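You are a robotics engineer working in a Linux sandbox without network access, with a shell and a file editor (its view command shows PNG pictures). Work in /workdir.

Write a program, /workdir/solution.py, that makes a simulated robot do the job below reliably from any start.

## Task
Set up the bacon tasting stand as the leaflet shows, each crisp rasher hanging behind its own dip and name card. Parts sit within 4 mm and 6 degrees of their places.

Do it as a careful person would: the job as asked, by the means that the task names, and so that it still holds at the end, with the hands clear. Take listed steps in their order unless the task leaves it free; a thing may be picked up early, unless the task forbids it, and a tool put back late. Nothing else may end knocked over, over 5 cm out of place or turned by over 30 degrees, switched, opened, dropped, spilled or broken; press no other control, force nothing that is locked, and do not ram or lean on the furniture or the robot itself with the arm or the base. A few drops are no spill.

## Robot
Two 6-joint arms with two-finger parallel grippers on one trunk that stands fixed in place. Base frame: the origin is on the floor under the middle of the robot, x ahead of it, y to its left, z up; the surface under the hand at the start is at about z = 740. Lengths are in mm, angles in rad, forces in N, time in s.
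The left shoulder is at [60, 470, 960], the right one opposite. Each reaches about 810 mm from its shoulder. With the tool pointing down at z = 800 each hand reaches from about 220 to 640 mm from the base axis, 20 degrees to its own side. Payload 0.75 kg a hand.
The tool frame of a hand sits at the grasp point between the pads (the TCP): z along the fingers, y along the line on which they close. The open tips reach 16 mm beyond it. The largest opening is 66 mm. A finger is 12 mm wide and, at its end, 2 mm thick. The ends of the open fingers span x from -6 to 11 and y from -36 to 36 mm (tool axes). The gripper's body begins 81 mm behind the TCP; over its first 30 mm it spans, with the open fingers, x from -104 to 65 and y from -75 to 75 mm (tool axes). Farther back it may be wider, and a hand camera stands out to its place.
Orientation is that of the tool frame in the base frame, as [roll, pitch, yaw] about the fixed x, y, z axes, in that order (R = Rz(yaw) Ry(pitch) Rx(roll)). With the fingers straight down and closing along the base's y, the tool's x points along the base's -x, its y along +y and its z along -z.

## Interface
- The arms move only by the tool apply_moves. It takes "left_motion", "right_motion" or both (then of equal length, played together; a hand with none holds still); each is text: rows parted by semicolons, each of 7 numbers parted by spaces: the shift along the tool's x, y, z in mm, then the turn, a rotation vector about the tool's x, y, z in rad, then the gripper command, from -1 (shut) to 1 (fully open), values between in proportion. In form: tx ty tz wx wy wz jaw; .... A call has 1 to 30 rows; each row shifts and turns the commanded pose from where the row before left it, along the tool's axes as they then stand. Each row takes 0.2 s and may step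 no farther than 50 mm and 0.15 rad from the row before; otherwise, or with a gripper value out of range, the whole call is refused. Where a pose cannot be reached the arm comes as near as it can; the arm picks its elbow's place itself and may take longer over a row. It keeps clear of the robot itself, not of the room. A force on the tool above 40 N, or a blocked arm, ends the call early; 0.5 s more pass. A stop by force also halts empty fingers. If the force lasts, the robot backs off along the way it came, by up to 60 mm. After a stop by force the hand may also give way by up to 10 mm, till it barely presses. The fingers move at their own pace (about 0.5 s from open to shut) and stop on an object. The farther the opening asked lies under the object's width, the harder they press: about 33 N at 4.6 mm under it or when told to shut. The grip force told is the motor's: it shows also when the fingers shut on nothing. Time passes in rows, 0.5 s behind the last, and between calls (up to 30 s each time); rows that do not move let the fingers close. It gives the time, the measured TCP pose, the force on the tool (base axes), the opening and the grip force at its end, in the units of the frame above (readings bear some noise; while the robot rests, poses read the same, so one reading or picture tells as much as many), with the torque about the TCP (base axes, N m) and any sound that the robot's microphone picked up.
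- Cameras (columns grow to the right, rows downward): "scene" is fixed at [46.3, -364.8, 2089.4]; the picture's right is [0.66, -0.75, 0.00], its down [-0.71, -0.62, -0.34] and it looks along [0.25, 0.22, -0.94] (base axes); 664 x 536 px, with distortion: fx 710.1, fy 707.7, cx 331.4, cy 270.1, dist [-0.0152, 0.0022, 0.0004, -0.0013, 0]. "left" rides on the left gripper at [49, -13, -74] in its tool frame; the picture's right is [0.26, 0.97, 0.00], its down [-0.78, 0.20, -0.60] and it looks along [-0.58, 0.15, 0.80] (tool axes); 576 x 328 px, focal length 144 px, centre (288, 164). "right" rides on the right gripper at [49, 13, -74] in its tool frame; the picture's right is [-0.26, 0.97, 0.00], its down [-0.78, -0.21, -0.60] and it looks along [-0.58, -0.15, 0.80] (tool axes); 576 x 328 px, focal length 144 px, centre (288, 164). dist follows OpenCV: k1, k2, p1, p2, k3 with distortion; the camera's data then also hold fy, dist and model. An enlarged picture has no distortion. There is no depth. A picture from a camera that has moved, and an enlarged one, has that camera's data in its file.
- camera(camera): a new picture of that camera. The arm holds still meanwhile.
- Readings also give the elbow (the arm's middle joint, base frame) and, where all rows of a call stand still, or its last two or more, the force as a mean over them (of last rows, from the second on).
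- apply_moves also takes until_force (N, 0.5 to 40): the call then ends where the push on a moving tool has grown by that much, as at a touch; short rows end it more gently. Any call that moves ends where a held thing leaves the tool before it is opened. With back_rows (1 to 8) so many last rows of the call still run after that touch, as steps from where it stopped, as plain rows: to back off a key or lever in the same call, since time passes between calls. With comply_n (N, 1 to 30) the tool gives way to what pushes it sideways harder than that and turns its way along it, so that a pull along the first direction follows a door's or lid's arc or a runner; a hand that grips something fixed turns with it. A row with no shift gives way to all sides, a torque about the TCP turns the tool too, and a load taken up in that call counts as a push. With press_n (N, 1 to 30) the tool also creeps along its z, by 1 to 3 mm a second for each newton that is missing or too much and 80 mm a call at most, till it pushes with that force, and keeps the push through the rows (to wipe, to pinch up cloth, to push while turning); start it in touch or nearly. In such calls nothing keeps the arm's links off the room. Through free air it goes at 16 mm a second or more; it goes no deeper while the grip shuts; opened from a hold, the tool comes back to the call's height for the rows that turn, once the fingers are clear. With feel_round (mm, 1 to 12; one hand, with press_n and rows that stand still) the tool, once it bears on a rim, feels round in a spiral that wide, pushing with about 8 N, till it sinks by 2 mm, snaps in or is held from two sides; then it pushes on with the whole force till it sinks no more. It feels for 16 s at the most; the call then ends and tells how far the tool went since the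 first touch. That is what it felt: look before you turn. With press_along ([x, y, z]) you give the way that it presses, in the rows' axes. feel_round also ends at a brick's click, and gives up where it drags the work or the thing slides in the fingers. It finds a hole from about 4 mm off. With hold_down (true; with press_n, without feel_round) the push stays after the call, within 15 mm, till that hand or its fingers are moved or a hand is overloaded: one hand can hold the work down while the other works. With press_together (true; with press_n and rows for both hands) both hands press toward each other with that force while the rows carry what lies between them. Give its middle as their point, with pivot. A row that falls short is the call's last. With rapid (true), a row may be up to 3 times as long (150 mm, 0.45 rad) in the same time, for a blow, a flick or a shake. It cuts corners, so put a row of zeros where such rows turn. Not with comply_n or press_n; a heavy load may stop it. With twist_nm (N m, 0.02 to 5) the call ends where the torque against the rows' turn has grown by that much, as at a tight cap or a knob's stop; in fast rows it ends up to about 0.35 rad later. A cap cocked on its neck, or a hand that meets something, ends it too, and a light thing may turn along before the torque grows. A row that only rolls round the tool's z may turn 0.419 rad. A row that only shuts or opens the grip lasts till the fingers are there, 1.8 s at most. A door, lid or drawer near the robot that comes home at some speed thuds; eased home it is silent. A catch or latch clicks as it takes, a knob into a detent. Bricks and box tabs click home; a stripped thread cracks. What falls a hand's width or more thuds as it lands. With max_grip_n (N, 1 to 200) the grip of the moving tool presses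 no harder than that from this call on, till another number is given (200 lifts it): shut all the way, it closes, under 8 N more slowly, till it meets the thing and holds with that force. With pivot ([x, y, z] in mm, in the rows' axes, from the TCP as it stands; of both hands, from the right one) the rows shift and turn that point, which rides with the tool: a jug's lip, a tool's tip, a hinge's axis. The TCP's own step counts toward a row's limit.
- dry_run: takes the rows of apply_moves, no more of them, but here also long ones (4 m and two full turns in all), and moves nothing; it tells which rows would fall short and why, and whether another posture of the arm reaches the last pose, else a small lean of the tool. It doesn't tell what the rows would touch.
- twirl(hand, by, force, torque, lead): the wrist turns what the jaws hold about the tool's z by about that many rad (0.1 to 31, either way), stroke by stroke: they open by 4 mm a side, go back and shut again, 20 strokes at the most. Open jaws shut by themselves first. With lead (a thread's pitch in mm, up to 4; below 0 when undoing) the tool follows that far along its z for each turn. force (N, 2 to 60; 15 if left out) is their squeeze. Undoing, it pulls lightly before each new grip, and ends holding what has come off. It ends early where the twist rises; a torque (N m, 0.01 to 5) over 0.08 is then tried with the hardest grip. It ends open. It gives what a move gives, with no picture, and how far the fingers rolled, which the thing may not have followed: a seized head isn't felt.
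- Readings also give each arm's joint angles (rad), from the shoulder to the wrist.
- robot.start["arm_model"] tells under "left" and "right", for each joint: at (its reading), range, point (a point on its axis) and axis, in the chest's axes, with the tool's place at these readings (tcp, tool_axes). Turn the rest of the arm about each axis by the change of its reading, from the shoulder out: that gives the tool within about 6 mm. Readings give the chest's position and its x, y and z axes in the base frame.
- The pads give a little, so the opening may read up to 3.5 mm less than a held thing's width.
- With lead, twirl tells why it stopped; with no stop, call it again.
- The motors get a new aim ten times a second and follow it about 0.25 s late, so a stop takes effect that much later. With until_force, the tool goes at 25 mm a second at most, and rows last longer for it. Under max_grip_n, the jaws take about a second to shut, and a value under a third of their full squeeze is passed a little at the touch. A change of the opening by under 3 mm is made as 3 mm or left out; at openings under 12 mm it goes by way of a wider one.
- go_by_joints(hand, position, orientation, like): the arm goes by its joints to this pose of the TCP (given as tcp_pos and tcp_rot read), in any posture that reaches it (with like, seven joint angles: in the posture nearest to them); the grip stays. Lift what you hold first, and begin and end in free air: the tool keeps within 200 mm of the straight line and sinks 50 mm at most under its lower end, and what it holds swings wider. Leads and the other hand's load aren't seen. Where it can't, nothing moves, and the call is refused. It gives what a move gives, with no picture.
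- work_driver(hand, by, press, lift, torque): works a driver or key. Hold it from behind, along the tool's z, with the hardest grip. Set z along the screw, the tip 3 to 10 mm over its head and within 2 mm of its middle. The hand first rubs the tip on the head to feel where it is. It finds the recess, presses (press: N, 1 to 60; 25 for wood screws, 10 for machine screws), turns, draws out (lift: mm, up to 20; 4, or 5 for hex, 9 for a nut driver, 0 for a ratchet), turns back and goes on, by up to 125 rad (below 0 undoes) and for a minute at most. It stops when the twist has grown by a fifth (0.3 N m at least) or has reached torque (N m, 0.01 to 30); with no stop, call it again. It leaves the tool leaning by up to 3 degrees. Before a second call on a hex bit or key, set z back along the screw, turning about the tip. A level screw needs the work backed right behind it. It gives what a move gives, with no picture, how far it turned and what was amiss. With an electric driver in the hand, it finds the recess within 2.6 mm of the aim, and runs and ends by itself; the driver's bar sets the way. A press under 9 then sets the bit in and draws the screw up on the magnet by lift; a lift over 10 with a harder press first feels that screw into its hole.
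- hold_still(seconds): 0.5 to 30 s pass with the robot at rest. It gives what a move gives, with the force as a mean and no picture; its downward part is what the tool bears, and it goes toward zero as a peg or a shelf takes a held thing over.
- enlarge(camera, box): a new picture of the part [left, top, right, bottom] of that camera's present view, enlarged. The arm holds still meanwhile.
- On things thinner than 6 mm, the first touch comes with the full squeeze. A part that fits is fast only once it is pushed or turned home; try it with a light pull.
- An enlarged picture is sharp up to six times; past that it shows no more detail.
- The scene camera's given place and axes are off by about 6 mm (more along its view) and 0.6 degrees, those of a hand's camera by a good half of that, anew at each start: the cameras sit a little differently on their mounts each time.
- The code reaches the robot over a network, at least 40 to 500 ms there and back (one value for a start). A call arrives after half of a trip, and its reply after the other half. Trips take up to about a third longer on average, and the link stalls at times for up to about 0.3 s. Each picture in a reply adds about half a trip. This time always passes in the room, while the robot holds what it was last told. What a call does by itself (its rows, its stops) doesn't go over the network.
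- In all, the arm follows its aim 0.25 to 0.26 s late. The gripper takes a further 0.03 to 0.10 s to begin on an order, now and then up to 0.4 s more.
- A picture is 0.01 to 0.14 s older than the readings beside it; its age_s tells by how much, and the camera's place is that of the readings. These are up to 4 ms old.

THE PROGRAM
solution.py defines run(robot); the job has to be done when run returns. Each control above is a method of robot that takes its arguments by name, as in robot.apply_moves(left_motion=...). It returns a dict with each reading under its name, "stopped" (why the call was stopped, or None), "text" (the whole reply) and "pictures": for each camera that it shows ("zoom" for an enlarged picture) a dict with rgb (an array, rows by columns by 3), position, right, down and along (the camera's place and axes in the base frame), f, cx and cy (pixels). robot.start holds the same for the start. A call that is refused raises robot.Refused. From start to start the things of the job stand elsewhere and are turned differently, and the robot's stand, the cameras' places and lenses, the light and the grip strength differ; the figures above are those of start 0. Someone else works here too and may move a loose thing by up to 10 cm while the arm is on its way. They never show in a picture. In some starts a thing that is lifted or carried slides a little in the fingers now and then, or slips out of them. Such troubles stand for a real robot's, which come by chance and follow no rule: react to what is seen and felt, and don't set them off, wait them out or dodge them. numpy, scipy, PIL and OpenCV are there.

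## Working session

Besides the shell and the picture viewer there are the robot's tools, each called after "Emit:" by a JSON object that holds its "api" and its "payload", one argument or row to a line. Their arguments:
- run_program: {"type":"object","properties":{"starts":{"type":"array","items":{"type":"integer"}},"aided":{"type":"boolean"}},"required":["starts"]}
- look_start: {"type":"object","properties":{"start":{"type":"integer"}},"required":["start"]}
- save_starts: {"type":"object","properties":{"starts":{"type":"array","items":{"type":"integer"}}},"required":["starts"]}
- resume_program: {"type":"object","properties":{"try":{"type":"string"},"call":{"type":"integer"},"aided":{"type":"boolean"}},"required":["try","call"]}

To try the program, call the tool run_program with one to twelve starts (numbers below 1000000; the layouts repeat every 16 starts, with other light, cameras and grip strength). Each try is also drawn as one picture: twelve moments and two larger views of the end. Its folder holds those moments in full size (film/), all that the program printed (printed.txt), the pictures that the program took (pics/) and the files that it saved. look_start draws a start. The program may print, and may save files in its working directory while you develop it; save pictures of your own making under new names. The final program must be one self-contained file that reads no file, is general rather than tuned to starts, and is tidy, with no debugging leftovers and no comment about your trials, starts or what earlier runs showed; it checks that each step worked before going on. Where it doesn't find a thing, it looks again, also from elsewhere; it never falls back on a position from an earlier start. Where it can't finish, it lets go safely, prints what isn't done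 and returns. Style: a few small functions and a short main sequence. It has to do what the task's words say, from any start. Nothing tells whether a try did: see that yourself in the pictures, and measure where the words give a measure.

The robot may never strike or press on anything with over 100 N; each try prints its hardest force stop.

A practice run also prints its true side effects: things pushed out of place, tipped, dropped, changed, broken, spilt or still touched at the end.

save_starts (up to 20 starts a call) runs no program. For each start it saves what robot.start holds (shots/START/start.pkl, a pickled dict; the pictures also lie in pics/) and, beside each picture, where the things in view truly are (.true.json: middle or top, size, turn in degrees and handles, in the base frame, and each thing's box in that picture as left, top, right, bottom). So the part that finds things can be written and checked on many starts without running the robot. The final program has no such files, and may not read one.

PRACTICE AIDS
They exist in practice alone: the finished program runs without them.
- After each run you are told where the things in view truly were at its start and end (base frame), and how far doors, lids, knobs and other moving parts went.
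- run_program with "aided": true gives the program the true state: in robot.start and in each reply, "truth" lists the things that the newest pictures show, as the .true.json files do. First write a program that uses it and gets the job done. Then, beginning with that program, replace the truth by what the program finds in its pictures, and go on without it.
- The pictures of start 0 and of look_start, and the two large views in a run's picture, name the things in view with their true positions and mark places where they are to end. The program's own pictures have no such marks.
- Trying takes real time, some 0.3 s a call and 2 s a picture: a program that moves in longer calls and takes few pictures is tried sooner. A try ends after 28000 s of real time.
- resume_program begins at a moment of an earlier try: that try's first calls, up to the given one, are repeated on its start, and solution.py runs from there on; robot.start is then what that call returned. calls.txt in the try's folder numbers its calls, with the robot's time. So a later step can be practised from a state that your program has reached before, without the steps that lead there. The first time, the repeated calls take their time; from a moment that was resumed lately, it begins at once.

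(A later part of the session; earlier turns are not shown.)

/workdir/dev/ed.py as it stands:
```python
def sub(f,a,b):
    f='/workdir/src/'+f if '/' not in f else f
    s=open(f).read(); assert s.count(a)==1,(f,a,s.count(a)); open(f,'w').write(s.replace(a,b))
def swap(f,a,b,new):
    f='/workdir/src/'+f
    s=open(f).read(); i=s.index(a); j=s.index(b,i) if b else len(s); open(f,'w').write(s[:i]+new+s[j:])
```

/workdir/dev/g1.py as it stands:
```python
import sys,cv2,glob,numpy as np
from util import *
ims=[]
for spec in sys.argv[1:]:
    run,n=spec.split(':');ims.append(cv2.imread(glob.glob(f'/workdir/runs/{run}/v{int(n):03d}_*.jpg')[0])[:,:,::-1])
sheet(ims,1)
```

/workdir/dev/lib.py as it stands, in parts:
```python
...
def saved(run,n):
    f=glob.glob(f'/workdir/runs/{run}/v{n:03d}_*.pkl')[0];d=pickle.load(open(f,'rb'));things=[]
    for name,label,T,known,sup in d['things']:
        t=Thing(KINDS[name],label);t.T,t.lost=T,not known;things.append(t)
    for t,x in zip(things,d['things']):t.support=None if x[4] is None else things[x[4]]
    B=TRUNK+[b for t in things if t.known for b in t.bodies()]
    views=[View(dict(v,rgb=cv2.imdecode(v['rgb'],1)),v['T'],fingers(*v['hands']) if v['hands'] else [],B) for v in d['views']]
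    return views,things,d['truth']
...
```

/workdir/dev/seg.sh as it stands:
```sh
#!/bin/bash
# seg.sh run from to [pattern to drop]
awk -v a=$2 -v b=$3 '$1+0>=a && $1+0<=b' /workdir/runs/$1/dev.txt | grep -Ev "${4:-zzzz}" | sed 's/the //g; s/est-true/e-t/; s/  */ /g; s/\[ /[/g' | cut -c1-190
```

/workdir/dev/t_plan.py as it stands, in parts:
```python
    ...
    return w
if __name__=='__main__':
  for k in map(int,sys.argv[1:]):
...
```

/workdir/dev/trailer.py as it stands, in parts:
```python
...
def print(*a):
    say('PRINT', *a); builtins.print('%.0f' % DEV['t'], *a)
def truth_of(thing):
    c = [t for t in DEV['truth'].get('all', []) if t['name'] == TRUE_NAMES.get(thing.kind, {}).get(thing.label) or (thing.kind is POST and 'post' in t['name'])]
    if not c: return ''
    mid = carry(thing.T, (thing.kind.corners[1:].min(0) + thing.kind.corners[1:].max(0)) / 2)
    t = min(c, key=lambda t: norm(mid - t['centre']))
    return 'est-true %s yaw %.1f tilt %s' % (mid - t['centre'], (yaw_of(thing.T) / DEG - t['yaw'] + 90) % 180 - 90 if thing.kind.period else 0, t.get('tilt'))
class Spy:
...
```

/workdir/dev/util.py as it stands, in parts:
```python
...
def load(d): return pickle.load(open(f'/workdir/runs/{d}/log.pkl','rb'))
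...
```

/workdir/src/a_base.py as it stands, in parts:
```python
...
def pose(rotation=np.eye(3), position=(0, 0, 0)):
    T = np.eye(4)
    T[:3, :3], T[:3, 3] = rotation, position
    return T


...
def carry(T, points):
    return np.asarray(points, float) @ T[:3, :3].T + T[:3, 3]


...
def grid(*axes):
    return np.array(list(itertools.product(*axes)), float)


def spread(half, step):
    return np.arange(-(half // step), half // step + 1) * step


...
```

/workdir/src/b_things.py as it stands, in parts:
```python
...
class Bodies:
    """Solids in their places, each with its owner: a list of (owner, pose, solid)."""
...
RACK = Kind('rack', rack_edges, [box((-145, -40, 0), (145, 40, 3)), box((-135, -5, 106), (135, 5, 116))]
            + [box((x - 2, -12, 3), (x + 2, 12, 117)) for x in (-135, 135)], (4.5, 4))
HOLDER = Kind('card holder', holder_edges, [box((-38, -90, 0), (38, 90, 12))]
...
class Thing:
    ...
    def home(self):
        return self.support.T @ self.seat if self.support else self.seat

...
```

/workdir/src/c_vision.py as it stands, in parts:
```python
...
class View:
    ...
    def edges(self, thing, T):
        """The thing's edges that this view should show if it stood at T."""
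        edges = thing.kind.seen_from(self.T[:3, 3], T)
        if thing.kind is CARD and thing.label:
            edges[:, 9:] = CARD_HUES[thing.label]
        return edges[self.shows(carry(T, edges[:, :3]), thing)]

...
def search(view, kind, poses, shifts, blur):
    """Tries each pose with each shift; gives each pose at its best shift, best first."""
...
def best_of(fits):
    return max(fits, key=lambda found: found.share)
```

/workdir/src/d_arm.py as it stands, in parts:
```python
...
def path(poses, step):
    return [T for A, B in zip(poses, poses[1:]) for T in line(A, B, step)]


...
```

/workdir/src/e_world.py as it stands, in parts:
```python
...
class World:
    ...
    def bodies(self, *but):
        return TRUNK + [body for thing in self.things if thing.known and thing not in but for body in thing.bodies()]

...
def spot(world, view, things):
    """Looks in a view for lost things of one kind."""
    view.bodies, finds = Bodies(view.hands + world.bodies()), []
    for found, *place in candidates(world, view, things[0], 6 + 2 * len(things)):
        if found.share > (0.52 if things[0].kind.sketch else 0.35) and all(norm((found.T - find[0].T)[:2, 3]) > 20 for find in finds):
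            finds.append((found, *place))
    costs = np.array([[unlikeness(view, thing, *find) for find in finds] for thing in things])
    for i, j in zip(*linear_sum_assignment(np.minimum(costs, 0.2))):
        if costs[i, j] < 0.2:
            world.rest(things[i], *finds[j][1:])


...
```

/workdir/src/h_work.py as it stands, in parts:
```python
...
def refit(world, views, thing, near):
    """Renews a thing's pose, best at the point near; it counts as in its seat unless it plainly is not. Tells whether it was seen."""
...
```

```bash
cd /workdir/dev && python - <<'E'
from ed import *
sub('e_world.py',"if found.share > (0.52 if things[0].kind.sketch else 0.35) and","if found.share > (kind.proof + 0.07 if kind.sketch else 0.35) and")
sub('e_world.py',"view.bodies, finds = Bodies(view.hands + world.bodies()), []","view.bodies, kind, finds = Bodies(view.hands + world.bodies()), things[0].kind, []")
sub('b_things.py',"for x in (-135, 135)], (4.5, 4))","for x in (-135, 135)], (4.5, 4), proof=.3)")
E
grep -n "TAKE the rail" ../runs/025_start14/dev.txt | cut -c1-40; t=$(grep "TAKE the rail" ../runs/025_start14/dev.txt | head -1 | awk '{print $1}'); awk -v a=$t 'f||$1+0>=a{f=1;print}' ../runs/025_start14/dev.txt | grep -Ev "move z|  fit" | sed 's/the //g; s/est-true/e-t/; s/  */ /g; s/\[ /[/g' | cut -c1-170
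```

```text
490:1147.7 #495 TAKE the rail right corn
1147.7 #495 inspect rail v056_inspect_rail e-t [-7.4 -1.9 0.7] yaw 0.1 tilt 0 off [-20.7 -180.9 -156.5] lean 0.6
1147.7 #495 TAKE rail right corner 0 tilt 0 lean 0 slope 0.0 cost 1.5 at [302.6 -148. 740. ] on None cpu 111
1157.3 #500 PUT rail right corner 0 tilt 0 lean 0 slope 0.0 cost 0.5 at [483.1 -164.7 898. ] on stand
1161.1 #503 aim e-t [-6.4 -1.4 0.4] yaw -0.6 tilt 0 v057_aim_rail
1175.0 #510 insert True 0 (array([1.6, 0.4, 1.1]), 'gap', 9.2)
1181.7 #516 inspect rail v058_inspect_rail e-t [-6.4 -1.3 -0.1] yaw -0.4 tilt 0 off [-0.3 0. 0.1] lean 1.1
1193.6 #520 REVIEW v059_review amiss ['pepper card'] stand [-0.1 0. 0.1] 
 pepper card off [2.2 -4.7 0.2] lean 7.3 true [-0.3 -0.7 0. ]/0 
 rail off [-0.3 1.6 0.1] lean 1.8 true [-0.4 0. 0. ]/0
1206.2 #524 inspect pepper card v060_inspect_pepper_card e-t [-7.1 -1. -1.1] yaw -1.0 tilt 0 off [1.3 -0.1 -0.5] lean 2.4
1218.0 #528 REVIEW v061_review amiss ['pepper card'] stand [-0.1 0. 0.1] 
 pepper card off [2.2 -4.7 0.2] lean 7.3 true [-0.3 -0.7 0. ]/0 
 rail off [-0.3 1.5 0.1] lean 1.8 true [-0.4 0. 0. ]/0
1230.7 #532 inspect pepper card v062_inspect_pepper_card e-t [-7.1 -1.1 -1.7] yaw -1.0 tilt 0 off [1.3 -0.2 -0.8] lean 2.0
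1242.7 #536 REVIEW v063_review amiss ['pepper card'] stand [-0.1 0. 0.1] 
 pepper card off [2.3 -4.7 0.2] lean 7.3 true [-0.3 -0.7 0. ]/0 
 rail off [-0.3 1.5 0.1] lean 1.8 true [-0.4 0. 0. ]/0
1255.3 #540 inspect pepper card v064_inspect_pepper_card e-t [-7. -1.1 -1.3] yaw -0.9 tilt 0 off [1.2 -0.3 -0.3] lean 2.6
1275.6 #546 inspect maple rasher v065_inspect_maple_rasher e-t [-8.8 -5.7 -1.3] yaw 1.5 tilt 0 off [486.3 71.3 -58. ] lean 0.9
1275.6 #546 TAKE maple rasher right corner 0 tilt 28 lean 0 slope 0.0 cost 2.0 at [566.1 -528.5 853.7] on rack cpu 118
1288.2 #550 PUT maple rasher right corner 0 tilt 28 lean 0 slope 0.0 cost 2.1 at [480.6 -44.6 911.3] on stand
1296.0 #554 hold gap 20.0 e-t [-6.1 0.5 1. ] yaw 1.8 tilt 1
1296.0 #554 aim e-t [-6.5 -1.2 0.5] yaw -0.4 tilt 0 v066_aim_maple_rasher
1307.7 #559 insert True 0 (array([0.5, 0.4, 0.1]), 'gap', 20.0)
1315.3 #565 inspect maple rasher v067_inspect_maple_rasher e-t [-6.6 -0.8 1. ] yaw 3.6 tilt 0 off [-0.9 0.9 0.5] lean 0.7
1323.6 #569 inspect chilli rasher v068_inspect_chilli_rasher e-t [-9.1 -6.5 -1.4] yaw 0.7 tilt 0 off [348.3 127.6 -56.7] lean 1.7
1323.6 #569 TAKE chilli rasher right corner 0 tilt 15 lean 0 slope 0.0 cost 0.9 at [622.3 -549.3 853.5] on rack cpu 119
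1335.4 #573 PUT chilli rasher right corner 0 tilt 15 lean 0 slope 0.0 cost 1.8 at [485.3 -206. 912. ] on stand
1343.2 #577 hold gap 19.3 e-t [-7.4 -0.9 0.6] yaw 0.6 tilt 0
1343.2 #577 aim e-t [-7.1 -1.8 0.2] yaw -0.5 tilt 0 v069_aim_chilli_rasher
1353.3 #581 insert True 0 (array([2. , 1. , 0.2]), 'gap', 19.3)
1360.8 #587 inspect chilli rasher v070_inspect_chilli_rasher e-t [-5.6 -2.3 0.8] yaw 1.1 tilt 0 off [-1.8 1.4 0.6] lean 1.6
1368.8 #591 inspect pepper rasher v071_inspect_pepper_rasher e-t [-8.7 -4.6 -1.8] yaw 0.4 tilt 0 off [358.2 -43.7 -58.1] lean 1.3
1368.8 #591 TAKE pepper rasher right corner 0 tilt 15 lean 0 slope 0.0 cost 1.0 at [449.8 -485. 853.6] on rack cpu 120
1382.7 #596 PUT pepper rasher right corner 0 tilt 15 lean 0 slope 0.0 cost 1.7 at [482.8 -126.4 912.1] on stand
1390.6 #600 hold gap 19.6 e-t [-6.5 -1.1 0.1] yaw -1.0 tilt 1
1390.6 #600 aim e-t [-6.7 -1.9 0.8] yaw -0.6 tilt 0 v072_aim_pepper_rasher
1403.7 #606 insert True 0 (array([0.4, -0.6, 0.3]), 'gap', 19.6)
1411.2 #612 inspect pepper rasher v073_inspect_pepper_rasher e-t [-7.5 -1.2 0.2] yaw -0.7 tilt 0 off [-0.3 1.7 -0.1] lean 1.4
1419.0 #616 inspect herb rasher v074_inspect_herb_rasher e-t [-7.6 -2.8 -1.9] yaw 4.4 tilt 0 off [220.9 14.1 -57.7] lean 1.4
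1419.0 #616 TAKE herb rasher right corner 0 tilt 0 lean 0 slope 0.0 cost 0.4 at [506. -505.9 852.7] on rack cpu 121
1432.9 #621 PUT herb rasher right corner 0 tilt 0 lean 0 slope 0.0 cost 1.3 at [486.8 -286.3 912.1] on stand
1440.3 #625 hold gap 19.7 e-t [-7. -0.6 -0.6] yaw 1.5 tilt 1
1440.3 #625 aim e-t [-6.9 -1.3 0.2] yaw -0.5 tilt 0 v075_aim_herb_rasher
1448.8 #628 insert True 0 (array([0.5, 0.8, -0.7]), 'gap', 19.7)
1456.3 #634 inspect herb rasher v076_inspect_herb_rasher e-t [-7.8 -1.4 1. ] yaw 4.5 tilt 0 off [-0. 0.3 1.2] lean 0.5
1467.5 #638 REVIEW v077_review amiss ['maple card', 'pepper card', 'maple rasher', 'pepper rasher', 'chilli rasher'] stand [-0.1 0.1 0.1] 
 maple card off [2.7 -4.7 0.1] lean 7.2 true [-1.3 -0.1 0. ]/0 
 pepper card off [2.1 -4.7 0.2] lean 7.3 true [-0.3 -0.7 0. ]/0 
 rail off [-0.2 1.5 0.1] lean 1.4 true [-0.4 0. 0. ]/0 
 maple rasher off [-1. 2.3 0.3] lean 0.6 true [-0.4 1. 0. ]/0 
 pepper rasher off [0.8 2.6 0.3] lean 0.7 true [0.7 1.3 0. ]/0 
 chilli rasher off [-1.4 2.7 0.5] lean 1.1 true [-2.3 0.8 0. ]/0 
 herb rasher off [-0.7 1.9 0.3] lean 0.5 true [-0.3 0.1 0. ]/0
1482.1 #642 inspect maple card v078_inspect_maple_card e-t [-6.4 -0.1 -0.6] yaw -0.2 tilt 0 off [-0.8 -0.7 -0.2] lean 1.6
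1487.7 #645 inspect pepper card v079_inspect_pepper_card e-t [-7.1 -0.9 -1.4] yaw -1.0 tilt 0 off [1.1 -0.2 -0.8] lean 2.0
1492.2 #648 inspect maple rasher v080_inspect_maple_rasher e-t [-4.2 -1.3 0.6] yaw 0.9 tilt 0 off [-1. 2.3 0.3] lean 0.6
1492.2 #648 ADJUST maple rasher off [-1. 2.3 0.3] lean 0.6
1517.2 #663 inspect maple rasher v081_inspect_maple_rasher e-t [-7.1 -1.2 1.2] yaw 2.5 tilt 0 off [-0.7 0.7 0.7] lean 0.9
1520.3 #666 inspect pepper rasher v082_inspect_pepper_rasher e-t [-6.1 -2. 1. ] yaw -0.3 tilt 0 off [0.8 2.6 0.3] lean 0.7
1520.3 #666 ADJUST pepper rasher off [0.8 2.6 0.3] lean 0.7
1540.1 #678 inspect pepper rasher v083_inspect_pepper_rasher e-t [-4.2 -1.5 0.3] yaw 0.3 tilt 0 off [-0.4 0.3 -0.2] lean 2.1
1543.4 #681 inspect chilli rasher v084_inspect_chilli_rasher e-t [-5.8 -1.5 -0.1] yaw -0.3 tilt 0 off [-1.4 2.7 0.5] lean 1.1
1543.4 #681 ADJUST chilli rasher off [-1.4 2.7 0.5] lean 1.1
1566.8 #695 inspect chilli rasher v085_inspect_chilli_rasher e-t [-7.8 -1.6 0.5] yaw 3.6 tilt 0 off [0.6 0.1 0.7] lean 1.6
1577.8 #699 REVIEW v086_review amiss ['maple card', 'pepper card'] stand [-0.1 0.1 0.1] 
 maple card off [2.7 -4.7 0.1] lean 7.2 true [-1.3 -0.1 0. ]/0 
 pepper card off [2.2 -4.7 0.2] lean 7.3 true [-0.3 -0.7 0. ]/0 
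 rail off [-0.2 1.5 0.1] lean 1.4 true [-0.4 0. 0. ]/0 
 maple rasher off [-1.1 2.1 0.2] lean 0.3 true [-0.4 1. 0. ]/0 
 pepper rasher off [0.6 1.3 0.2] lean 0.8 true [0.6 -0.7 0. ]/0 
 chilli rasher off [1. 1.7 0.4] lean 1.1 true [0.6 -0.3 0. ]/0 
 herb rasher off [-0.8 1.9 0.3] lean 0.4 true [-0.3 0.1 0. ]/0
1593.0 #703 inspect maple card v087_inspect_maple_card e-t [-6.4 -0.2 -0.5] yaw -0.2 tilt 0 off [-0.9 -0.6 -0.1] lean 1.4
1598.4 #706 inspect pepper card v088_inspect_pepper_card e-t [-7. -1.2 -1.4] yaw -1.1 tilt 0 off [1.5 -0.1 -0.8] lean 2.0
1610.4 #710 REVIEW v089_review amiss ['pepper card'] stand [-0.1 0.1 0.1] 
 pepper card off [2.4 -4.7 0.2] lean 7.3 true [-0.3 -0.7 0. ]/0 
 rail off [-0.3 1.5 0.1] lean 1.4 true [-0.4 0. 0. ]/0 
 maple rasher off [-1.1 2.1 0.2] lean 0.1 true [-0.4 1. 0. ]/0 
 pepper rasher off [0.6 1.3 0.2] lean 0.8 true [0.6 -0.7 0. ]/0 
 chilli rasher off [1. 1.7 0.4] lean 1.1 true [0.6 -0.3 0. ]/0 
 herb rasher off [-0.9 1.9 0.3] lean 0.3 true [-0.3 0.1 0. ]/0
1623.7 #714 inspect pepper card v090_inspect_pepper_card e-t [-7.2 -1.3 -1. ] yaw -1.0 tilt 0 off [1.1 -0.1 -0.6] lean 2.4
1635.6 #716 PRINT stand is set up
1635.6 #716 END cpu 132
```

```bash
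cd /workdir/runs && grep -h -E "^ +the (rail|.* rasher) off" 02[3-5]*/dev.txt | sed 's/the //g; s/  */ /g; s/\[ /[/g' | uniq | head -70; grep -h "inspect the rail" 02*/dev.txt | sed 's/the //g; s/  */ /g; s/\[ /[/g' | grep -v "15[0-9]\.[0-9]\]" | cut -d' ' -f6- | head -30
```

```text
 rail off [-1.1 -0.9 0. ] lean 1.3 true [0.2 0.2 0. ]/0
 rail off [-0.3 1.6 0.1] lean 1.8 true [-0.4 0. 0. ]/0
 rail off [-0.3 1.5 0.1] lean 1.8 true [-0.4 0. 0. ]/0
 rail off [-0.2 1.5 0.1] lean 1.4 true [-0.4 0. 0. ]/0 
 maple rasher off [-1. 2.3 0.3] lean 0.6 true [-0.4 1. 0. ]/0 
 pepper rasher off [0.8 2.6 0.3] lean 0.7 true [0.7 1.3 0. ]/0 
 chilli rasher off [-1.4 2.7 0.5] lean 1.1 true [-2.3 0.8 0. ]/0 
 herb rasher off [-0.7 1.9 0.3] lean 0.5 true [-0.3 0.1 0. ]/0
 rail off [-0.2 1.5 0.1] lean 1.4 true [-0.4 0. 0. ]/0 
 maple rasher off [-1.1 2.1 0.2] lean 0.3 true [-0.4 1. 0. ]/0 
 pepper rasher off [0.6 1.3 0.2] lean 0.8 true [0.6 -0.7 0. ]/0 
 chilli rasher off [1. 1.7 0.4] lean 1.1 true [0.6 -0.3 0. ]/0 
 herb rasher off [-0.8 1.9 0.3] lean 0.4 true [-0.3 0.1 0. ]/0
 rail off [-0.3 1.5 0.1] lean 1.4 true [-0.4 0. 0. ]/0 
 maple rasher off [-1.1 2.1 0.2] lean 0.1 true [-0.4 1. 0. ]/0 
 pepper rasher off [0.6 1.3 0.2] lean 0.8 true [0.6 -0.7 0. ]/0 
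 chilli rasher off [1. 1.7 0.4] lean 1.1 true [0.6 -0.3 0. ]/0 
 herb rasher off [-0.9 1.9 0.3] lean 0.3 true [-0.3 0.1 0. ]/0
 rail off [-0.5 -0.9 0.2] lean 1.6 true [0.4 0.8 0. ]/0
 rail off [-0.4 -0.9 0.1] lean 1.0 true [0.4 0.8 0. ]/0 
 maple rasher off [1. -0.2 -0. ] lean 0.5 true [5.5 1. 0. ]/0 
 pepper rasher off [3.2 -1. -0.1] lean 0.5 true [3.5 -0.4 0. ]/0 
 chilli rasher off [2.7 -1.1 -0. ] lean 0.1 true [3. -0.1 0. ]/0 
 herb rasher off [1.3 -1. -0. ] lean 1.8 true [1.2 -0.5 0. ]/0
 rail off [-0.4 -0.9 0.1] lean 1.0 true [0.4 0.8 0. ]/0 
 maple rasher off [1. -0.2 -0. ] lean 0.6 true [5.5 1. 0. ]/0 
 pepper rasher off [-0.9 0.4 0.1] lean 0.6 true [-0.2 1.3 0. ]/0 
 chilli rasher off [0. -1.1 -0.1] lean 0.2 true [-0.2 -0.5 0. ]/0 
 herb rasher off [1.3 -1. -0. ] lean 1.8 true [1.2 -0.5 0. ]/0
v022_inspect_rail est-true [3.4 -2.1 -0.5] yaw -0.1 tilt 0 off [66.6 -179.5 -161.3] lean 0.1
v024_inspect_rail est-true [3.6 -0.5 3.1] yaw 0.3 tilt 0 off [0.2 -0.7 1. ] lean 3.6
v016_inspect_rail est-true [2.1 -2.1 -0.6] yaw -0.2 tilt 0 off [-13.1 -185.5 -160.7] lean 0.1
v018_inspect_rail est-true [1.3 -3.4 0.7] yaw 0.2 tilt 0 off [-0.1 -0.1 -1.5] lean 2.2
v025_inspect_rail est-true [-3.7 -5.5 1.4] yaw -0.8 tilt 0 off [0.3 0.1 -1.5] lean 1.5
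est-true [2.2 -3.3 -0.1] yaw -0.6 tilt 0 off [-1.1 -0.4 -0.3] lean 1.4
est-true [-6.4 -1.3 -0.1] yaw -0.4 tilt 0 off [-0.3 0. 0.1] lean 1.1
est-true [5.6 -0.4 -0.2] yaw -0.3 tilt 0 off [-1. 0.3 0.1] lean 0.7
```

```bash
cd /workdir/dev; t=$(grep "TAKE the maple rasher" ../runs/025_start15/dev.txt | head -1 | awk '{print $1}'); ./seg.sh 025_start15 $(echo "$t-1"|bc) $(echo "$t+42"|bc) ; grep -A12 "REVIEW" ../runs/025_start15/dev.txt | grep -E "REVIEW|maple rasher" | tail -6 | cut -c1-200;  grep "fit the maple rasher" ../runs/025_start15/dev.txt | tail -4
```

```text
1097.2 #474      fit the maple rasher 0.71 [ 0.8 -0.9 -2.5] [ 1.1 -1.2 -2.1]
1097.2 #474      fit the maple rasher 0.64 [ 1.6 -0.5 -3.7] [ 1.2 -0.6 -1.7]
1268.5 #553 REVIEW v060_review amiss ['the pepper rasher', 'the chilli rasher'] stand [-0.   0.1 -0. ] 
      the maple rasher off [ 1.  -0.2 -0. ] lean 0.5 true [5.5 1.  0. ]/0 
1343.2 #592 REVIEW v065_review amiss [] stand [-0.   0.1 -0. ] 
      the maple rasher off [ 1.  -0.2 -0. ] lean 0.6 true [5.5 1.  0. ]/0 
1097.2 #474      fit the maple rasher 0.64 [ 1.6 -0.5 -3.7] [ 1.2 -0.6 -1.7]
1115.5 #484      fit the maple rasher 0.52 [0.1 1.1 0.3] [-3.   0.3 -2.8]
1268.5 #553      fit the maple rasher 0.48 [ 1.  -0.2 -0. ] [ 0.1  0.5 -1.3]
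1343.2 #592      fit the maple rasher 0.46 [ 1.  -0.2 -0. ] [ 0.2  0.6 -1.4]bash: bc: command not found
bash: bc: command not found
```

```bash
cd /workdir/dev; ./seg.sh 025_start15 1074 1116; python g1.py 025_start15:46 025_start15:47 025_start15:65 2>&1 | tail -1; ls ../runs/025_start15/*.jpg | sed -n 44,52p
```

```text
1076.1 #466 fit rack 0.82 [-2.4 -0.5 -2.8] [-0.1 0.1 0.3]
1076.1 #466 fit maple rasher 0.70 [1.7 0.9 1. ] [1.3 0.6 1.3]
1076.1 #466 inspect maple rasher v048_inspect_maple_rasher e-t [9. -3.3 -1.8] yaw 1.2 tilt 0 off [455. -54.1 -57.8] lean 1.4
1076.1 #466 TAKE maple rasher right corner 0 tilt 15 lean 0 slope 0.0 cost 0.9 at [531.3 -576.7 853.2] on rack cpu 109
1079.3 #467 move z 893 miss [-0.5 0.1 -1.4] [0. 0.2 0.1] strain -0.61
1081.6 #468 move z 862 miss [0. -0.6 -1.1] [-0.1 0.1 0.1] strain -0.52
1089.2 #470 move z 960 miss [-0.8 -0.1 -1.9] [0.1 0.3 -0.3] strain -0.81
1089.2 #470 PUT maple rasher right corner 0 tilt 15 lean 0 slope 0.4 cost 2.8 at [498.7 -120.2 912. ] on stand
1097.2 #474 fit maple rasher 0.71 [0.8 -0.9 -2.5] [1.1 -1.2 -2.1]
1097.2 #474 fit maple rasher 0.64 [1.6 -0.5 -3.7] [1.2 -0.6 -1.7]
1097.2 #474 hold gap 20.2 e-t [5.1 -0.5 0.2] yaw 3.3 tilt 4
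1097.2 #474 fit stand 0.93 [1.6 -0.4 0.5] [0. 0.2 -0.2]
1097.2 #474 aim e-t [6.1 -2.5 0.1] yaw -0.6 tilt 0 v049_aim_maple_rasher
1104.2 #476 move z 921 miss [0.7 -0.1 -1.3] [0. 0. 0.1] strain -0.45
1106.0 #477 move z 921 miss [0.6 -0.2 -0.3] [-0. 0. 0.1] strain -0.45
1107.8 #478 insert True 0 (array([2.2, -1.2, 0.2]), 'gap', 20.2)
1109.4 #479 move z 917 miss [-0.3 -0.2 0.4] [-0.1 0. 0.1] strain -0.44
1113.1 #481 move z 951 miss [0.5 -1.6 0.3] [0. -0.1 -0. ] strain -0.36
1115.5 #482 move z 1001 miss [0.5 -0.1 -1. ] [0.1 -0.2 -0.2] strain -0.22
1115.5 #484 fit stand 0.92 [0.5 -0.5 -0.6] [-0.1 0.1 0.1]
1115.5 #484 fit maple rasher 0.52 [0.1 1.1 0.3] [-3. 0.3 -2.8]
1115.5 #484 inspect maple rasher v050_inspect_maple_rasher e-t [3.2 3.2 -0.2] yaw -0.0 tilt 0 off [0.1 1.1 0.3] lean 3.0
../runs/025_start15/v044_inspect_rail.jpg
../runs/025_start15/v045_review.jpg
../runs/025_start15/v046_inspect_maple_card.jpg
../runs/025_start15/v047_review.jpg
../runs/025_start15/v048_inspect_maple_rasher.jpg
../runs/025_start15/v049_aim_maple_rasher.jpg
../runs/025_start15/v050_inspect_maple_rasher.jpg
../runs/025_start15/v051_inspect_pepper_rasher.jpg
../runs/025_start15/v052_aim_pepper_rasher.jpg
```

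```bash
cd /workdir/dev; python g1.py 025_start15:49 025_start15:50 025_start15:65
```

```text
(no output)
```

View /workdir/tmp/a.png

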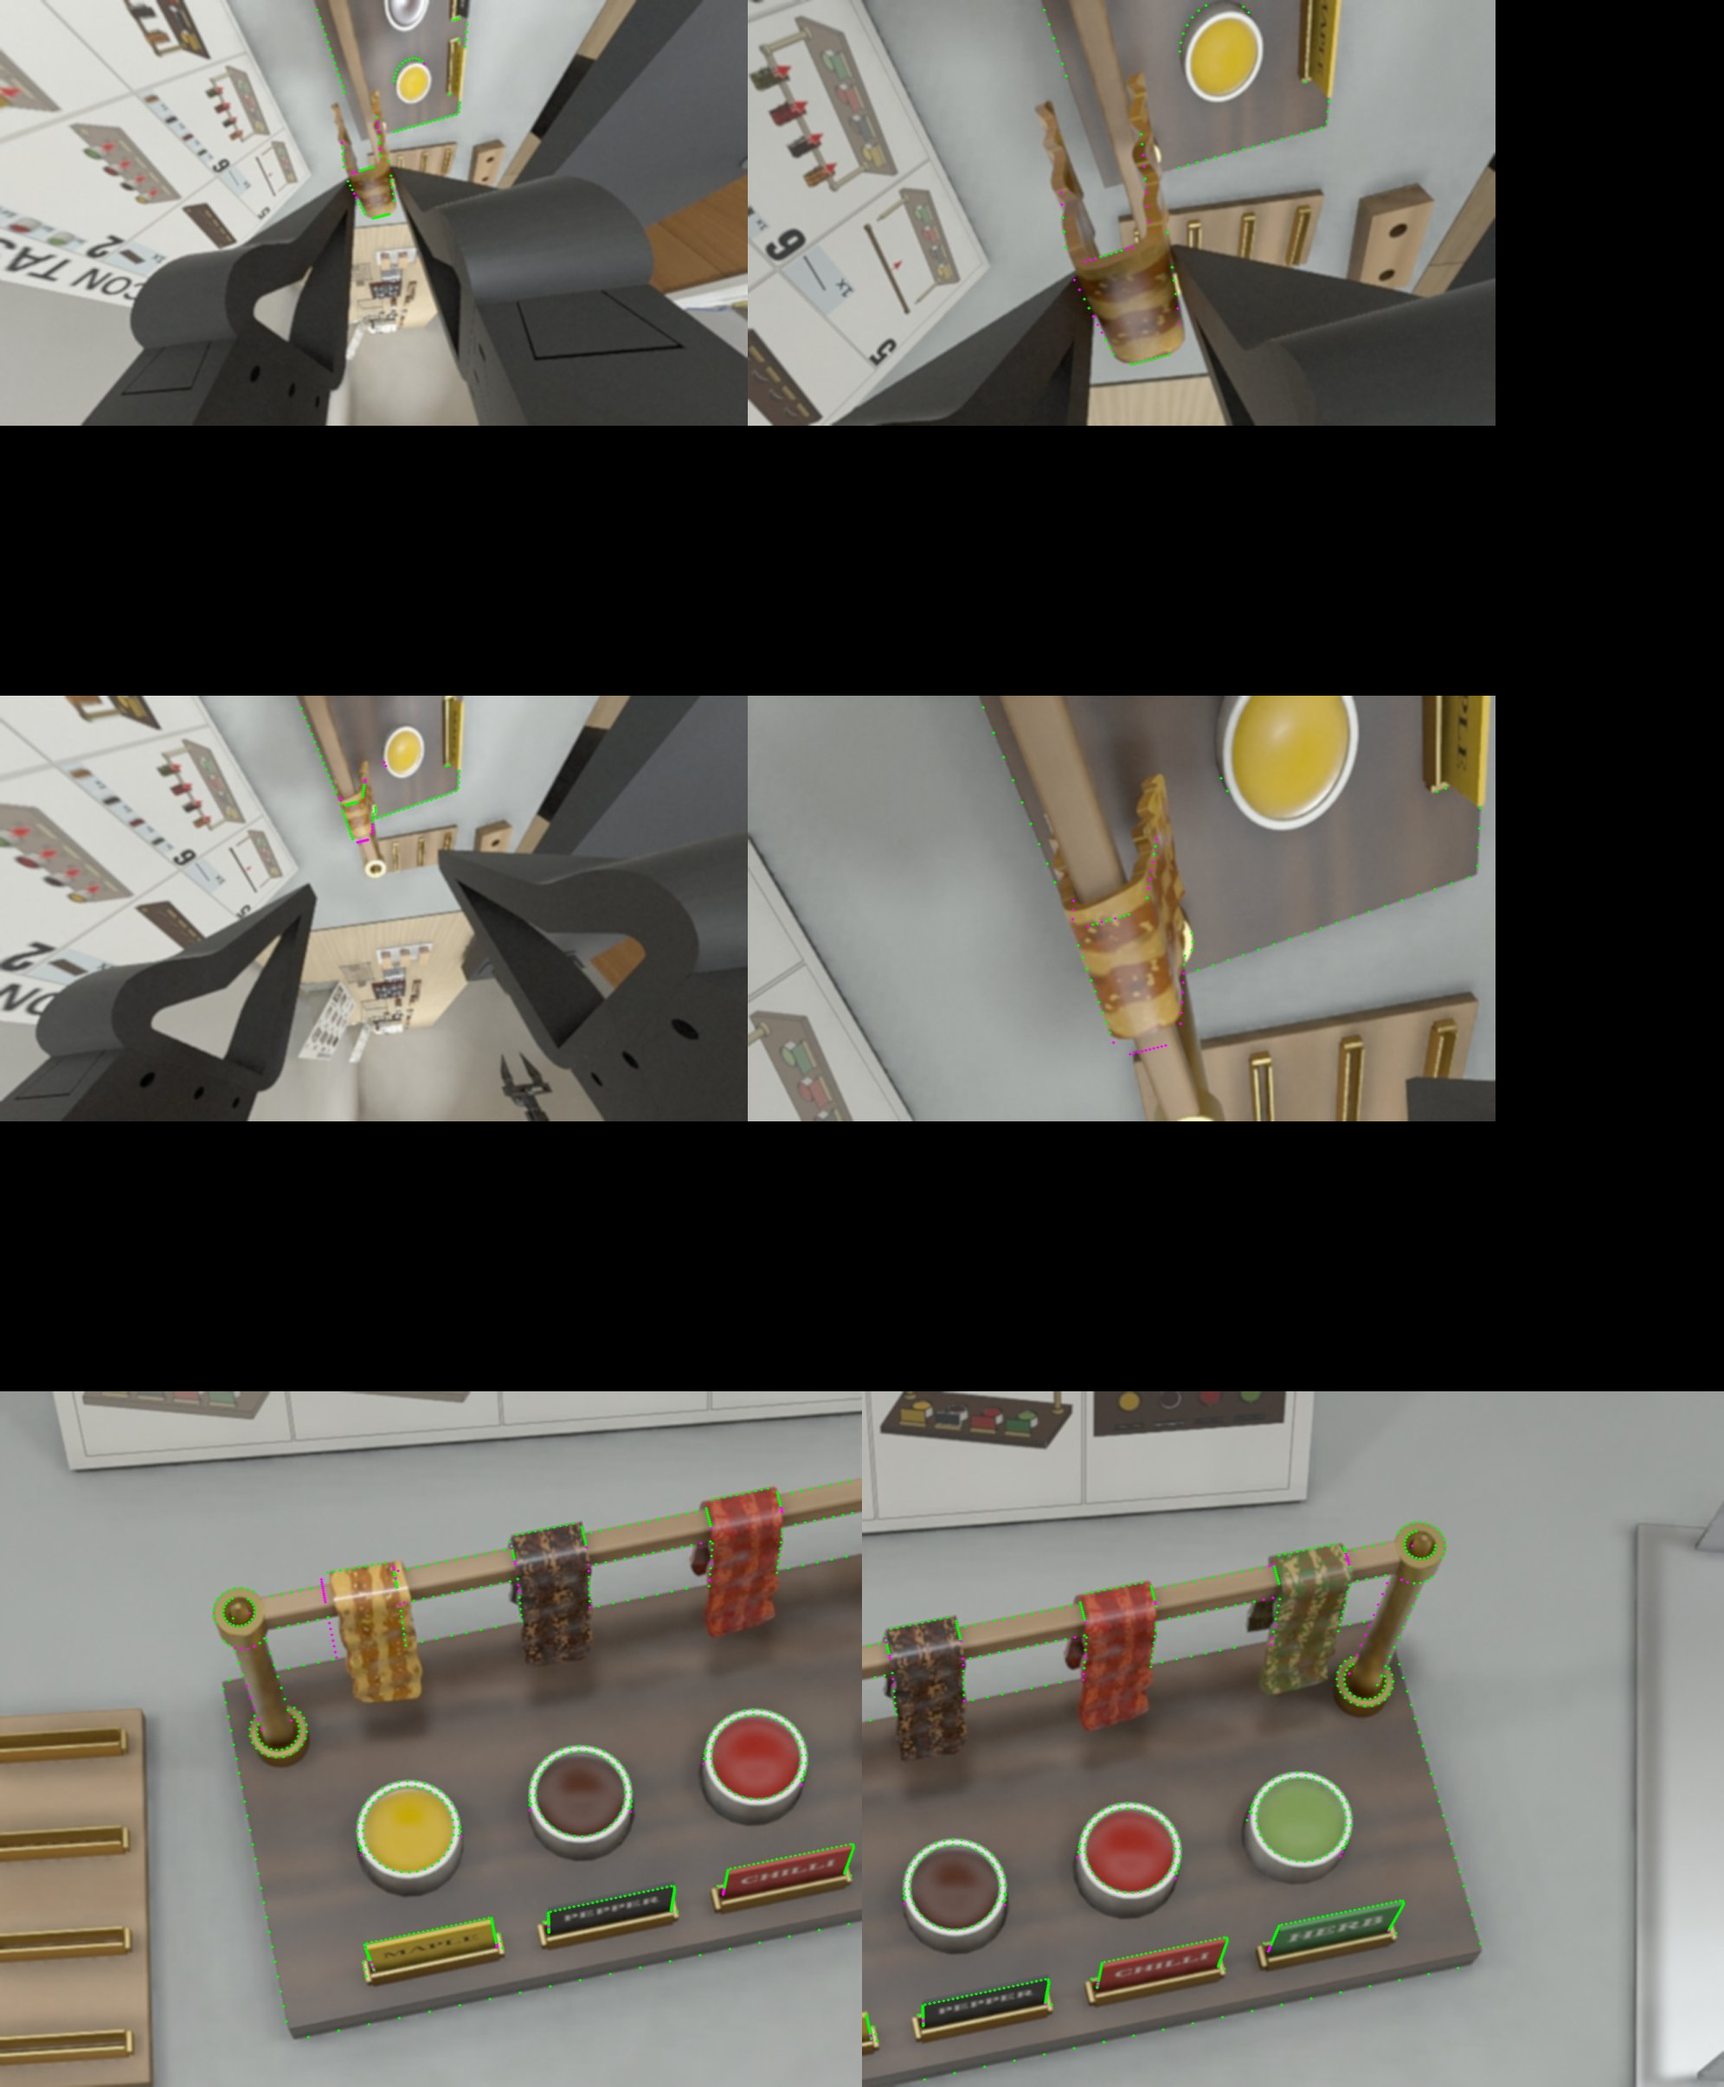

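```bash
cd /workdir/dev; cat > r1.py <<'E'
# dataset of hanging rashers
from lib import *
import os
D=[]
for f in sorted(glob.glob('/workdir/runs/0[2-9]*/v*_review.pkl')+glob.glob('/workdir/runs/0[2-9]*/v*_inspect*rasher.pkl')+glob.glob('/workdir/runs/0[2-9]*/v*_placed*rasher.pkl')):
    run=f.split('/')[-2];n=int(os.path.basename(f)[1:4]);d=pickle.load(open(f,'rb'));tr=d['truth']
    if not tr or len(d['things'])!=20:continue
    st=[t for t in tr if 'stand' in t['name']];posts=[np.array(t['centre']) for t in tr if 'post' in t['name']]
    if not st or len(posts)!=2 or abs(norm(posts[0]-posts[1])-336)>4:continue
    S=d['things'][0][2];ax=(posts[0]-posts[1])*[1,1,0];ax=ax/norm(ax)*np.sign(ax@S[:3,0]);R=np.c_[ax,np.cross([0,0,1],ax),[0,0,1]]
    mid=(posts[0]+posts[1])/2
    for i,(name,label,T,known,sup) in enumerate(d['things']):
        if name!='rasher' or ('review' not in f and label not in f):continue
        t=[t for t in tr if t['name']=='crisp %s rasher'%label]
        if not t:continue
        o=R.T@(t[0]['centre']-mid)-[COLUMNS[label],0,0]
        if norm(o[:2])<12 and abs(t[0]['centre'][2]-871)<3:D.append((run,n,i,label,o[:2],'review' in f,t[0]['tilt']))
pickle.dump(D,open('../tmp/hang.pkl','wb'))
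print(len(D),sum(d[5] for d in D),sorted(set(d[0] for d in D)))
E
python r1.py; ls ../runs/022_start1/*.pkl | sed 's/.*\///' | tr '\n' ' '
```

```text
56 20 ['022_start13', '022_start2', '022_start5', '023_start2', '025_start14', '025_start15']
log.pkl v001_survey.pkl v002_survey.pkl v003_inspect_herb_cup.pkl v004_inspect_herb_cup.pkl v005_inspect_herb_cup.pkl v006_aim_herb_cup.pkl v007_inspect_herb_cup.pkl v008_inspect_chilli_cup.pkl v009_aim_chilli_cup.pkl v010_inspect_chilli_cup.pkl v011_inspect_pepper_cup.pkl v012_aim_pepper_cup.pkl v013_inspect_pepper_cup.pkl v014_inspect_maple_cup.pkl v015_aim_maple_cup.pkl v016_inspect_maple_cup.pkl v017_inspect_herb_card.pkl v018_aim_herb_card.pkl v019_aim_herb_card.pkl v020_aim_herb_card.pkl v021_inspect_herb_card.pkl v022_inspect_herb_card.pkl v023_aim_herb_card.pkl v024_inspect_herb_card.pkl v025_inspect_herb_card.pkl v026_aim_herb_card.pkl v027_inspect_herb_card.pkl v028_survey.pkl v029_inspect_chilli_card.pkl v030_aim_chilli_card.pkl v031_aim_chilli_card.pkl v032_inspect_chilli_card.pkl v033_inspect_pepper_card.pkl v034_aim_pepper_card.pkl v035_inspect_pepper_card.pkl v036_inspect_maple_card.pkl v037_aim_maple_card.pkl v038_aim_maple_card.pkl v039_aim_maple_card.pkl v040_inspect_maple_card.pkl v041_inspect_herb_card.pkl v042_aim_herb_card.pkl v043_inspect_herb_card.pkl v044_inspect_herb_card.pkl v045_aim_herb_card.pkl v046_inspect_herb_card.pkl v047_inspect_herb_card.pkl v048_aim_herb_card.pkl v049_inspect_herb_card.pkl 
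```

```bash
cd /workdir/dev; cat > r2.py <<'E'
from lib import *
import sys
D=pickle.load(open('../tmp/hang.pkl','rb'))
class W:
    def shift(s,t,T):t.T=T
def A(views,t):
    refit(W(),views,t,t.home[:3,3]);return t.T
def B(views,t):
    return best_of(fit(views,t,t.home@at(x),t.slack,2) for x in spread(6,3)).T
def C(views,t):
    T=search(views[-1] if not scene else max(views,key=lambda v:len(v.edges(t,t.home))),t.kind,[t.home],carry(pose(t.home[:3,:3]),grid(spread(9,.5),[0],[0])),.7)[0]
    return fit(views,t,T,t.slack,1.5).T
def samples():
    for run,n,i,label,o,scene,tilt in D:
        views,things,truth=saved(run,n);t=things[i];S=things[0]
        yield run,n,label,o,scene,views,things,t,S
if __name__=='__main__':
  for run,n,label,o,scene,views,things,t,S in samples():
    t.support=S;out=''
    goal=at(COLUMNS[label],SOCKET_Y,HANGING_Z)
    for E in (A,B,C):
        e=[]
        for dx in (-6,-3,0,3,6):
            t.seat=goal@at(o[0]+dx,0)
            T=E(views,t);e.append((inv(S.T@goal)@T@at(z=-41))[0,3]-o[0])
        out+=' | '+' '.join('%4.1f'%x for x in e)
    print(run[2:],n,label[:2],'S' if scene else 'h',out,flush=True)
E
python r2.py
```

```text
2_start13 28 ma h  | -0.5 -0.9 -0.5  0.1 -0.5 | -0.4 -0.4 -0.4 -0.4 -0.4 |  2.4  5.1  5.1  5.1  5.1
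2_start13 34 ch h  |  1.0  1.0  1.0  1.0  1.0 |  0.7  0.8  0.8  0.8  0.8 |  0.8  0.8  0.8  0.8 11.7
2_start13 35 ch h  |  0.6  0.8  0.6  1.0  0.6 |  0.6  0.6  0.6  0.6  0.6 |  0.7  0.7  0.7  0.7  0.7
2_start13 40 pe h  |  0.4  0.3  0.5  0.7  0.9 |  0.6  0.6  0.6  0.6  0.6 |  0.6  0.6  0.6  0.6  0.6
2_start13 44 he h  |  1.3  1.3  1.3  1.3  1.3 |  1.3  1.3  1.3  1.3  1.3 |  1.3  1.3  1.3  1.3  1.3
2_start13 46 ch h  |  1.5  1.7  1.5  1.7  1.5 |  1.1  1.6  1.6  1.6  1.6 |  1.3  1.3  1.3  1.3  1.3
2_start13 49 ch h  |  0.9  1.0  1.0  1.0  0.9 |  0.9  0.9  0.9  0.9  0.9 | -2.1 -2.1 -2.1 -2.1 -2.1
2_start2 24 pe h  | -6.5 -3.4  0.9  1.0  6.5 |  0.9  0.9  0.9  0.9  0.9 |  1.0  4.3  4.3  4.3  4.3
2_start2 25 pe h  |  0.7  0.5  0.7  0.9  1.1 |  0.9  1.8  1.8  1.8  1.8 |  1.7  1.7  1.7  1.7  1.7
2_start2 28 pe h  |  0.6  0.2  0.6  0.8  1.1 |  0.2  0.8  0.8  0.8  0.8 |  0.8  0.8  0.8  0.8  0.8
2_start2 33 ch h  |  0.4  0.6  0.7  0.9  6.5 |  0.8  0.8  0.8  7.8  7.8 |  0.8  0.8  0.8  0.8  0.8
2_start2 34 ch h  |  1.6  1.9  1.4  1.7  1.9 |  1.4  1.7  1.7  1.7  1.7 |  1.5  1.5  1.5  1.5  1.5
2_start5 29 ma h  | -6.0 -5.4 -0.0  3.0  6.0 | -6.0 -6.0 -6.0  4.8 14.3 |  4.7  4.7  4.7  4.7 15.3
2_start5 40 ch h  |  1.0  1.1  1.2  0.7  1.2 |  1.2  1.2  6.9  6.9  6.9 |  0.9  0.9  0.9  0.9  0.9
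2_start5 41 ch h  | -5.4  0.9  1.2  1.5  1.9 |  0.8  0.8  0.8  0.8  1.2 |  1.3  1.3  1.3  1.3  1.3
2_start5 44 ch h  |  0.6  0.4  0.6  0.9  1.1 |  0.6  0.9  0.9  0.9  0.9 |  0.7  0.7  0.7  0.7  0.7
3_start2 66 ch h  | -4.2  0.0  0.1  0.1  5.1 |  0.1  0.1  0.1  0.1  0.1 |  0.1  0.1  0.1  0.1  0.1
3_start2 69 he h  | -3.5 -2.2  0.4  3.1  6.5 |  0.3  0.3  0.3  0.3  0.3 |  0.3  0.3  0.3  0.3  0.3
5_start14 67 ma h  | -6.0 -1.1 -1.1  6.1  6.0 | -1.1 -1.1 -1.1 -1.1 -1.1 | -0.4  6.0  6.0  6.0  6.0
5_start14 70 ch h  | -0.1 -0.2 -0.1  0.7 -0.1 | -0.1 -0.1 -0.1 -0.1 -0.1 |  1.2  1.2  1.2  1.2  1.2
5_start14 73 pe h  | -7.4 -1.3 -1.2  2.6  2.6 | -1.2 -1.2 -1.2 -1.2 -1.2 |  2.1  4.0  8.0  8.0  8.0
5_start14 76 he h  | -0.3 -3.0 -0.3  1.5 -0.3 | -0.3 -0.3 -0.3 -0.3 -0.3 | -0.5 -0.5 -0.5 -0.5 -0.5
5_start14 77 ma S  | -5.3 -1.5 -1.0 -0.6  5.9 | -1.5 -1.5 -1.5 -1.5 -0.9 | -4.9  6.6  6.6  6.6  6.6
5_start14 77 pe S  | -4.8 -0.4 -0.3 -0.3  4.9 | -0.5 -0.5 -0.5 -0.5 -0.5 |  0.1  0.1  0.1  0.1  0.1
5_start14 77 ch S  | -3.0 -0.1 -0.1 -0.1  5.5 |  0.5  0.5  0.5  0.5  0.5 |  0.6  0.6  0.6  0.6  0.6
5_start14 77 he S  | -3.8 -1.1 -0.8  4.4  5.9 | -0.5 -0.5 -0.5 -0.5 -0.5 | -3.8 -3.8 -3.8 -3.8 -2.6
5_start14 80 ma h  | -5.9 -1.4 -1.3  5.6  5.7 | -1.4 -1.4 -1.4 -1.4 -1.3 |  0.0  5.7  5.7  5.7  5.7
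5_start14 81 ma h  | -5.5 -1.0 -0.9  6.5  6.6 | -1.0 -1.0 -1.0 -1.0 -1.0 |  1.0  6.5  6.5  6.5  6.5
5_start14 82 pe h  | -1.1 -1.3 -1.1  1.8 -1.1 | -1.3 -1.3 -1.3 -1.3  2.4 |  1.7  1.7  7.4  7.4  7.4
5_start14 83 pe h  | -7.7 -1.3 -1.2  2.1  4.1 | -1.2 -1.2 -1.2 -1.2 -1.2 |  1.8  1.8  1.8  1.8  1.8
5_start14 84 ch h  | -0.3 -0.4 -0.3  1.0 -0.3 | -0.3 -0.3 -0.3 -0.3 -0.3 |  1.7  1.7  1.7  1.7  1.7
5_start14 85 ch h  | -0.6 -0.7 -0.6 -0.7 -0.6 | -0.6 -0.6 -0.6 -0.6 -0.6 | -0.6 -0.6 -0.6 -0.6 -0.6
5_start14 86 ma S  | -5.2 -1.5 -1.1  0.1  6.2 | -1.5 -1.5 -1.5 -1.5 -1.4 | -1.5 -1.5 -1.5 -1.5 -1.5
5_start14 86 pe S  | -5.5 -0.4 -0.4 -0.1  4.8 | -0.4 -0.4 -0.4 -0.4 -0.4 | -0.7 -0.7 -0.7 -0.7 -0.7
5_start14 86 ch S  | -2.4 -0.6 -0.6 -0.6  5.1 | -0.6 -0.6 -0.6 -0.6 -0.6 | -0.6 -0.6 -0.6 -0.6 -0.6
5_start14 86 he S  | -3.9 -1.1 -0.8  3.9  6.2 | -0.5 -0.5 -0.5 -0.5 -0.5 | -3.2 -3.2 -3.2 -3.2 -3.2
5_start14 89 ma S  | -5.2 -1.5 -1.1  0.1  6.2 | -1.5 -1.5 -1.5 -1.5 -1.1 | -1.5 -1.5 -1.5 -1.5 -1.5
5_start14 89 pe S  | -0.8 -0.7 -0.4 -0.2 -0.8 | -0.7 -0.7 -0.7 -0.7 -0.7 | -0.4 -0.4 -0.4 -0.4 -0.4
5_start14 89 ch S  | -4.5 -0.6 -0.6 -0.6  5.1 | -0.6 -0.6 -0.6 -0.6 -0.6 | -0.6 -0.6 -0.6 -0.6 -0.6
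5_start14 89 he S  | -3.9 -1.1 -0.6  4.0  6.2 | -0.6 -0.6 -0.6 -0.6 -0.6 | -2.5 -2.5 -2.5 -3.8 -2.5
5_start15 50 ma h  | -5.4 -3.9 -0.8  1.7  6.5 | -14.9  1.9  6.5  6.5  6.5 |  1.7  6.5  6.5  6.5  6.5
5_start15 53 pe h  | -0.7 -0.7 -0.7 -0.7 -0.7 | -0.8 -0.8 -0.8 -0.8 -0.6 | -0.6 -0.6 -0.6 -0.6 -0.6
5_start15 56 ch h  | -0.1 -0.4 -0.3  2.0 -0.1 | -0.3 -0.3 -0.3 -0.3 -0.3 | -0.3 -0.3 -0.3 -0.3 -0.3
5_start15 59 he h  | -4.4 -2.9  0.7  2.6  6.4 |  0.7  0.7  0.7  0.7  0.7 | -2.9 -2.9 -2.9  2.3  2.3
5_start15 60 ma S  | -4.6 -0.7 -0.1 -0.1  6.6 | -0.8 -0.8 -0.8 -0.8  0.1 | -0.7 -0.7 -0.7 -0.7 -0.7
5_start15 60 pe S  |  0.2  0.2  0.2  0.2  0.2 |  0.2  0.2  0.2  0.2  0.2 |  0.2  0.2  0.2  0.2  0.2
5_start15 60 ch S  | -0.1 -0.0  0.0  0.0 -0.1 |  0.0  0.0  0.0  0.0  0.0 |  0.0  0.0  0.0  0.0  0.0
5_start15 60 he S  | -3.0 -2.2  0.8  0.8  5.2 |  0.8  0.8  0.8  0.8  0.8 |  0.8  0.8  0.8  0.8  0.8
5_start15 61 pe h  | -7.2 -1.0 -0.9 -1.0  2.9 | -1.0 -1.0 -1.0 -1.0 -0.9 | -0.9 -0.9 -0.9 -0.9 -0.9
5_start15 62 pe h  | -7.5 -1.5 -1.6  2.2  3.7 | -1.4  2.8  2.8  2.8  2.8 |  2.7  2.7  2.7  2.7  2.7
5_start15 63 ch h  | -0.2 -0.2 -0.2 -0.1 -0.2 | -0.2 -0.2 -0.2 -0.2 -0.2 | -0.2 -0.2 -0.2 -0.2 -0.2
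5_start15 64 ch h  |  0.4  0.4  0.4  0.4  0.4 |  0.4  0.4  0.4  0.4  0.4 |  0.4  0.4  0.4  0.4  0.4
5_start15 65 ma S  | -4.6 -0.7 -0.1 -0.1  6.5 | -0.8 -0.8 -0.8 -0.8 -0.1 | -0.7 -0.7 -0.7 -0.7 -0.7
5_start15 65 pe S  | -0.1 -0.1 -0.1 -0.1 -0.1 | -0.1 -0.1 -0.1 -0.1 -0.1 | -0.1 -0.1 -0.1 -0.1 -0.1
5_start15 65 ch S  |  0.5  0.6  0.6  0.6  0.5 |  0.6  0.6  0.6  0.6  0.6 |  0.6  0.6  0.6  0.6  0.6
5_start15 65 he S  |  0.7  0.9  0.8  0.8  0.7 |  0.8  0.8  0.8  0.8  0.8 |  0.8  0.8  0.8  0.8  0.8
```

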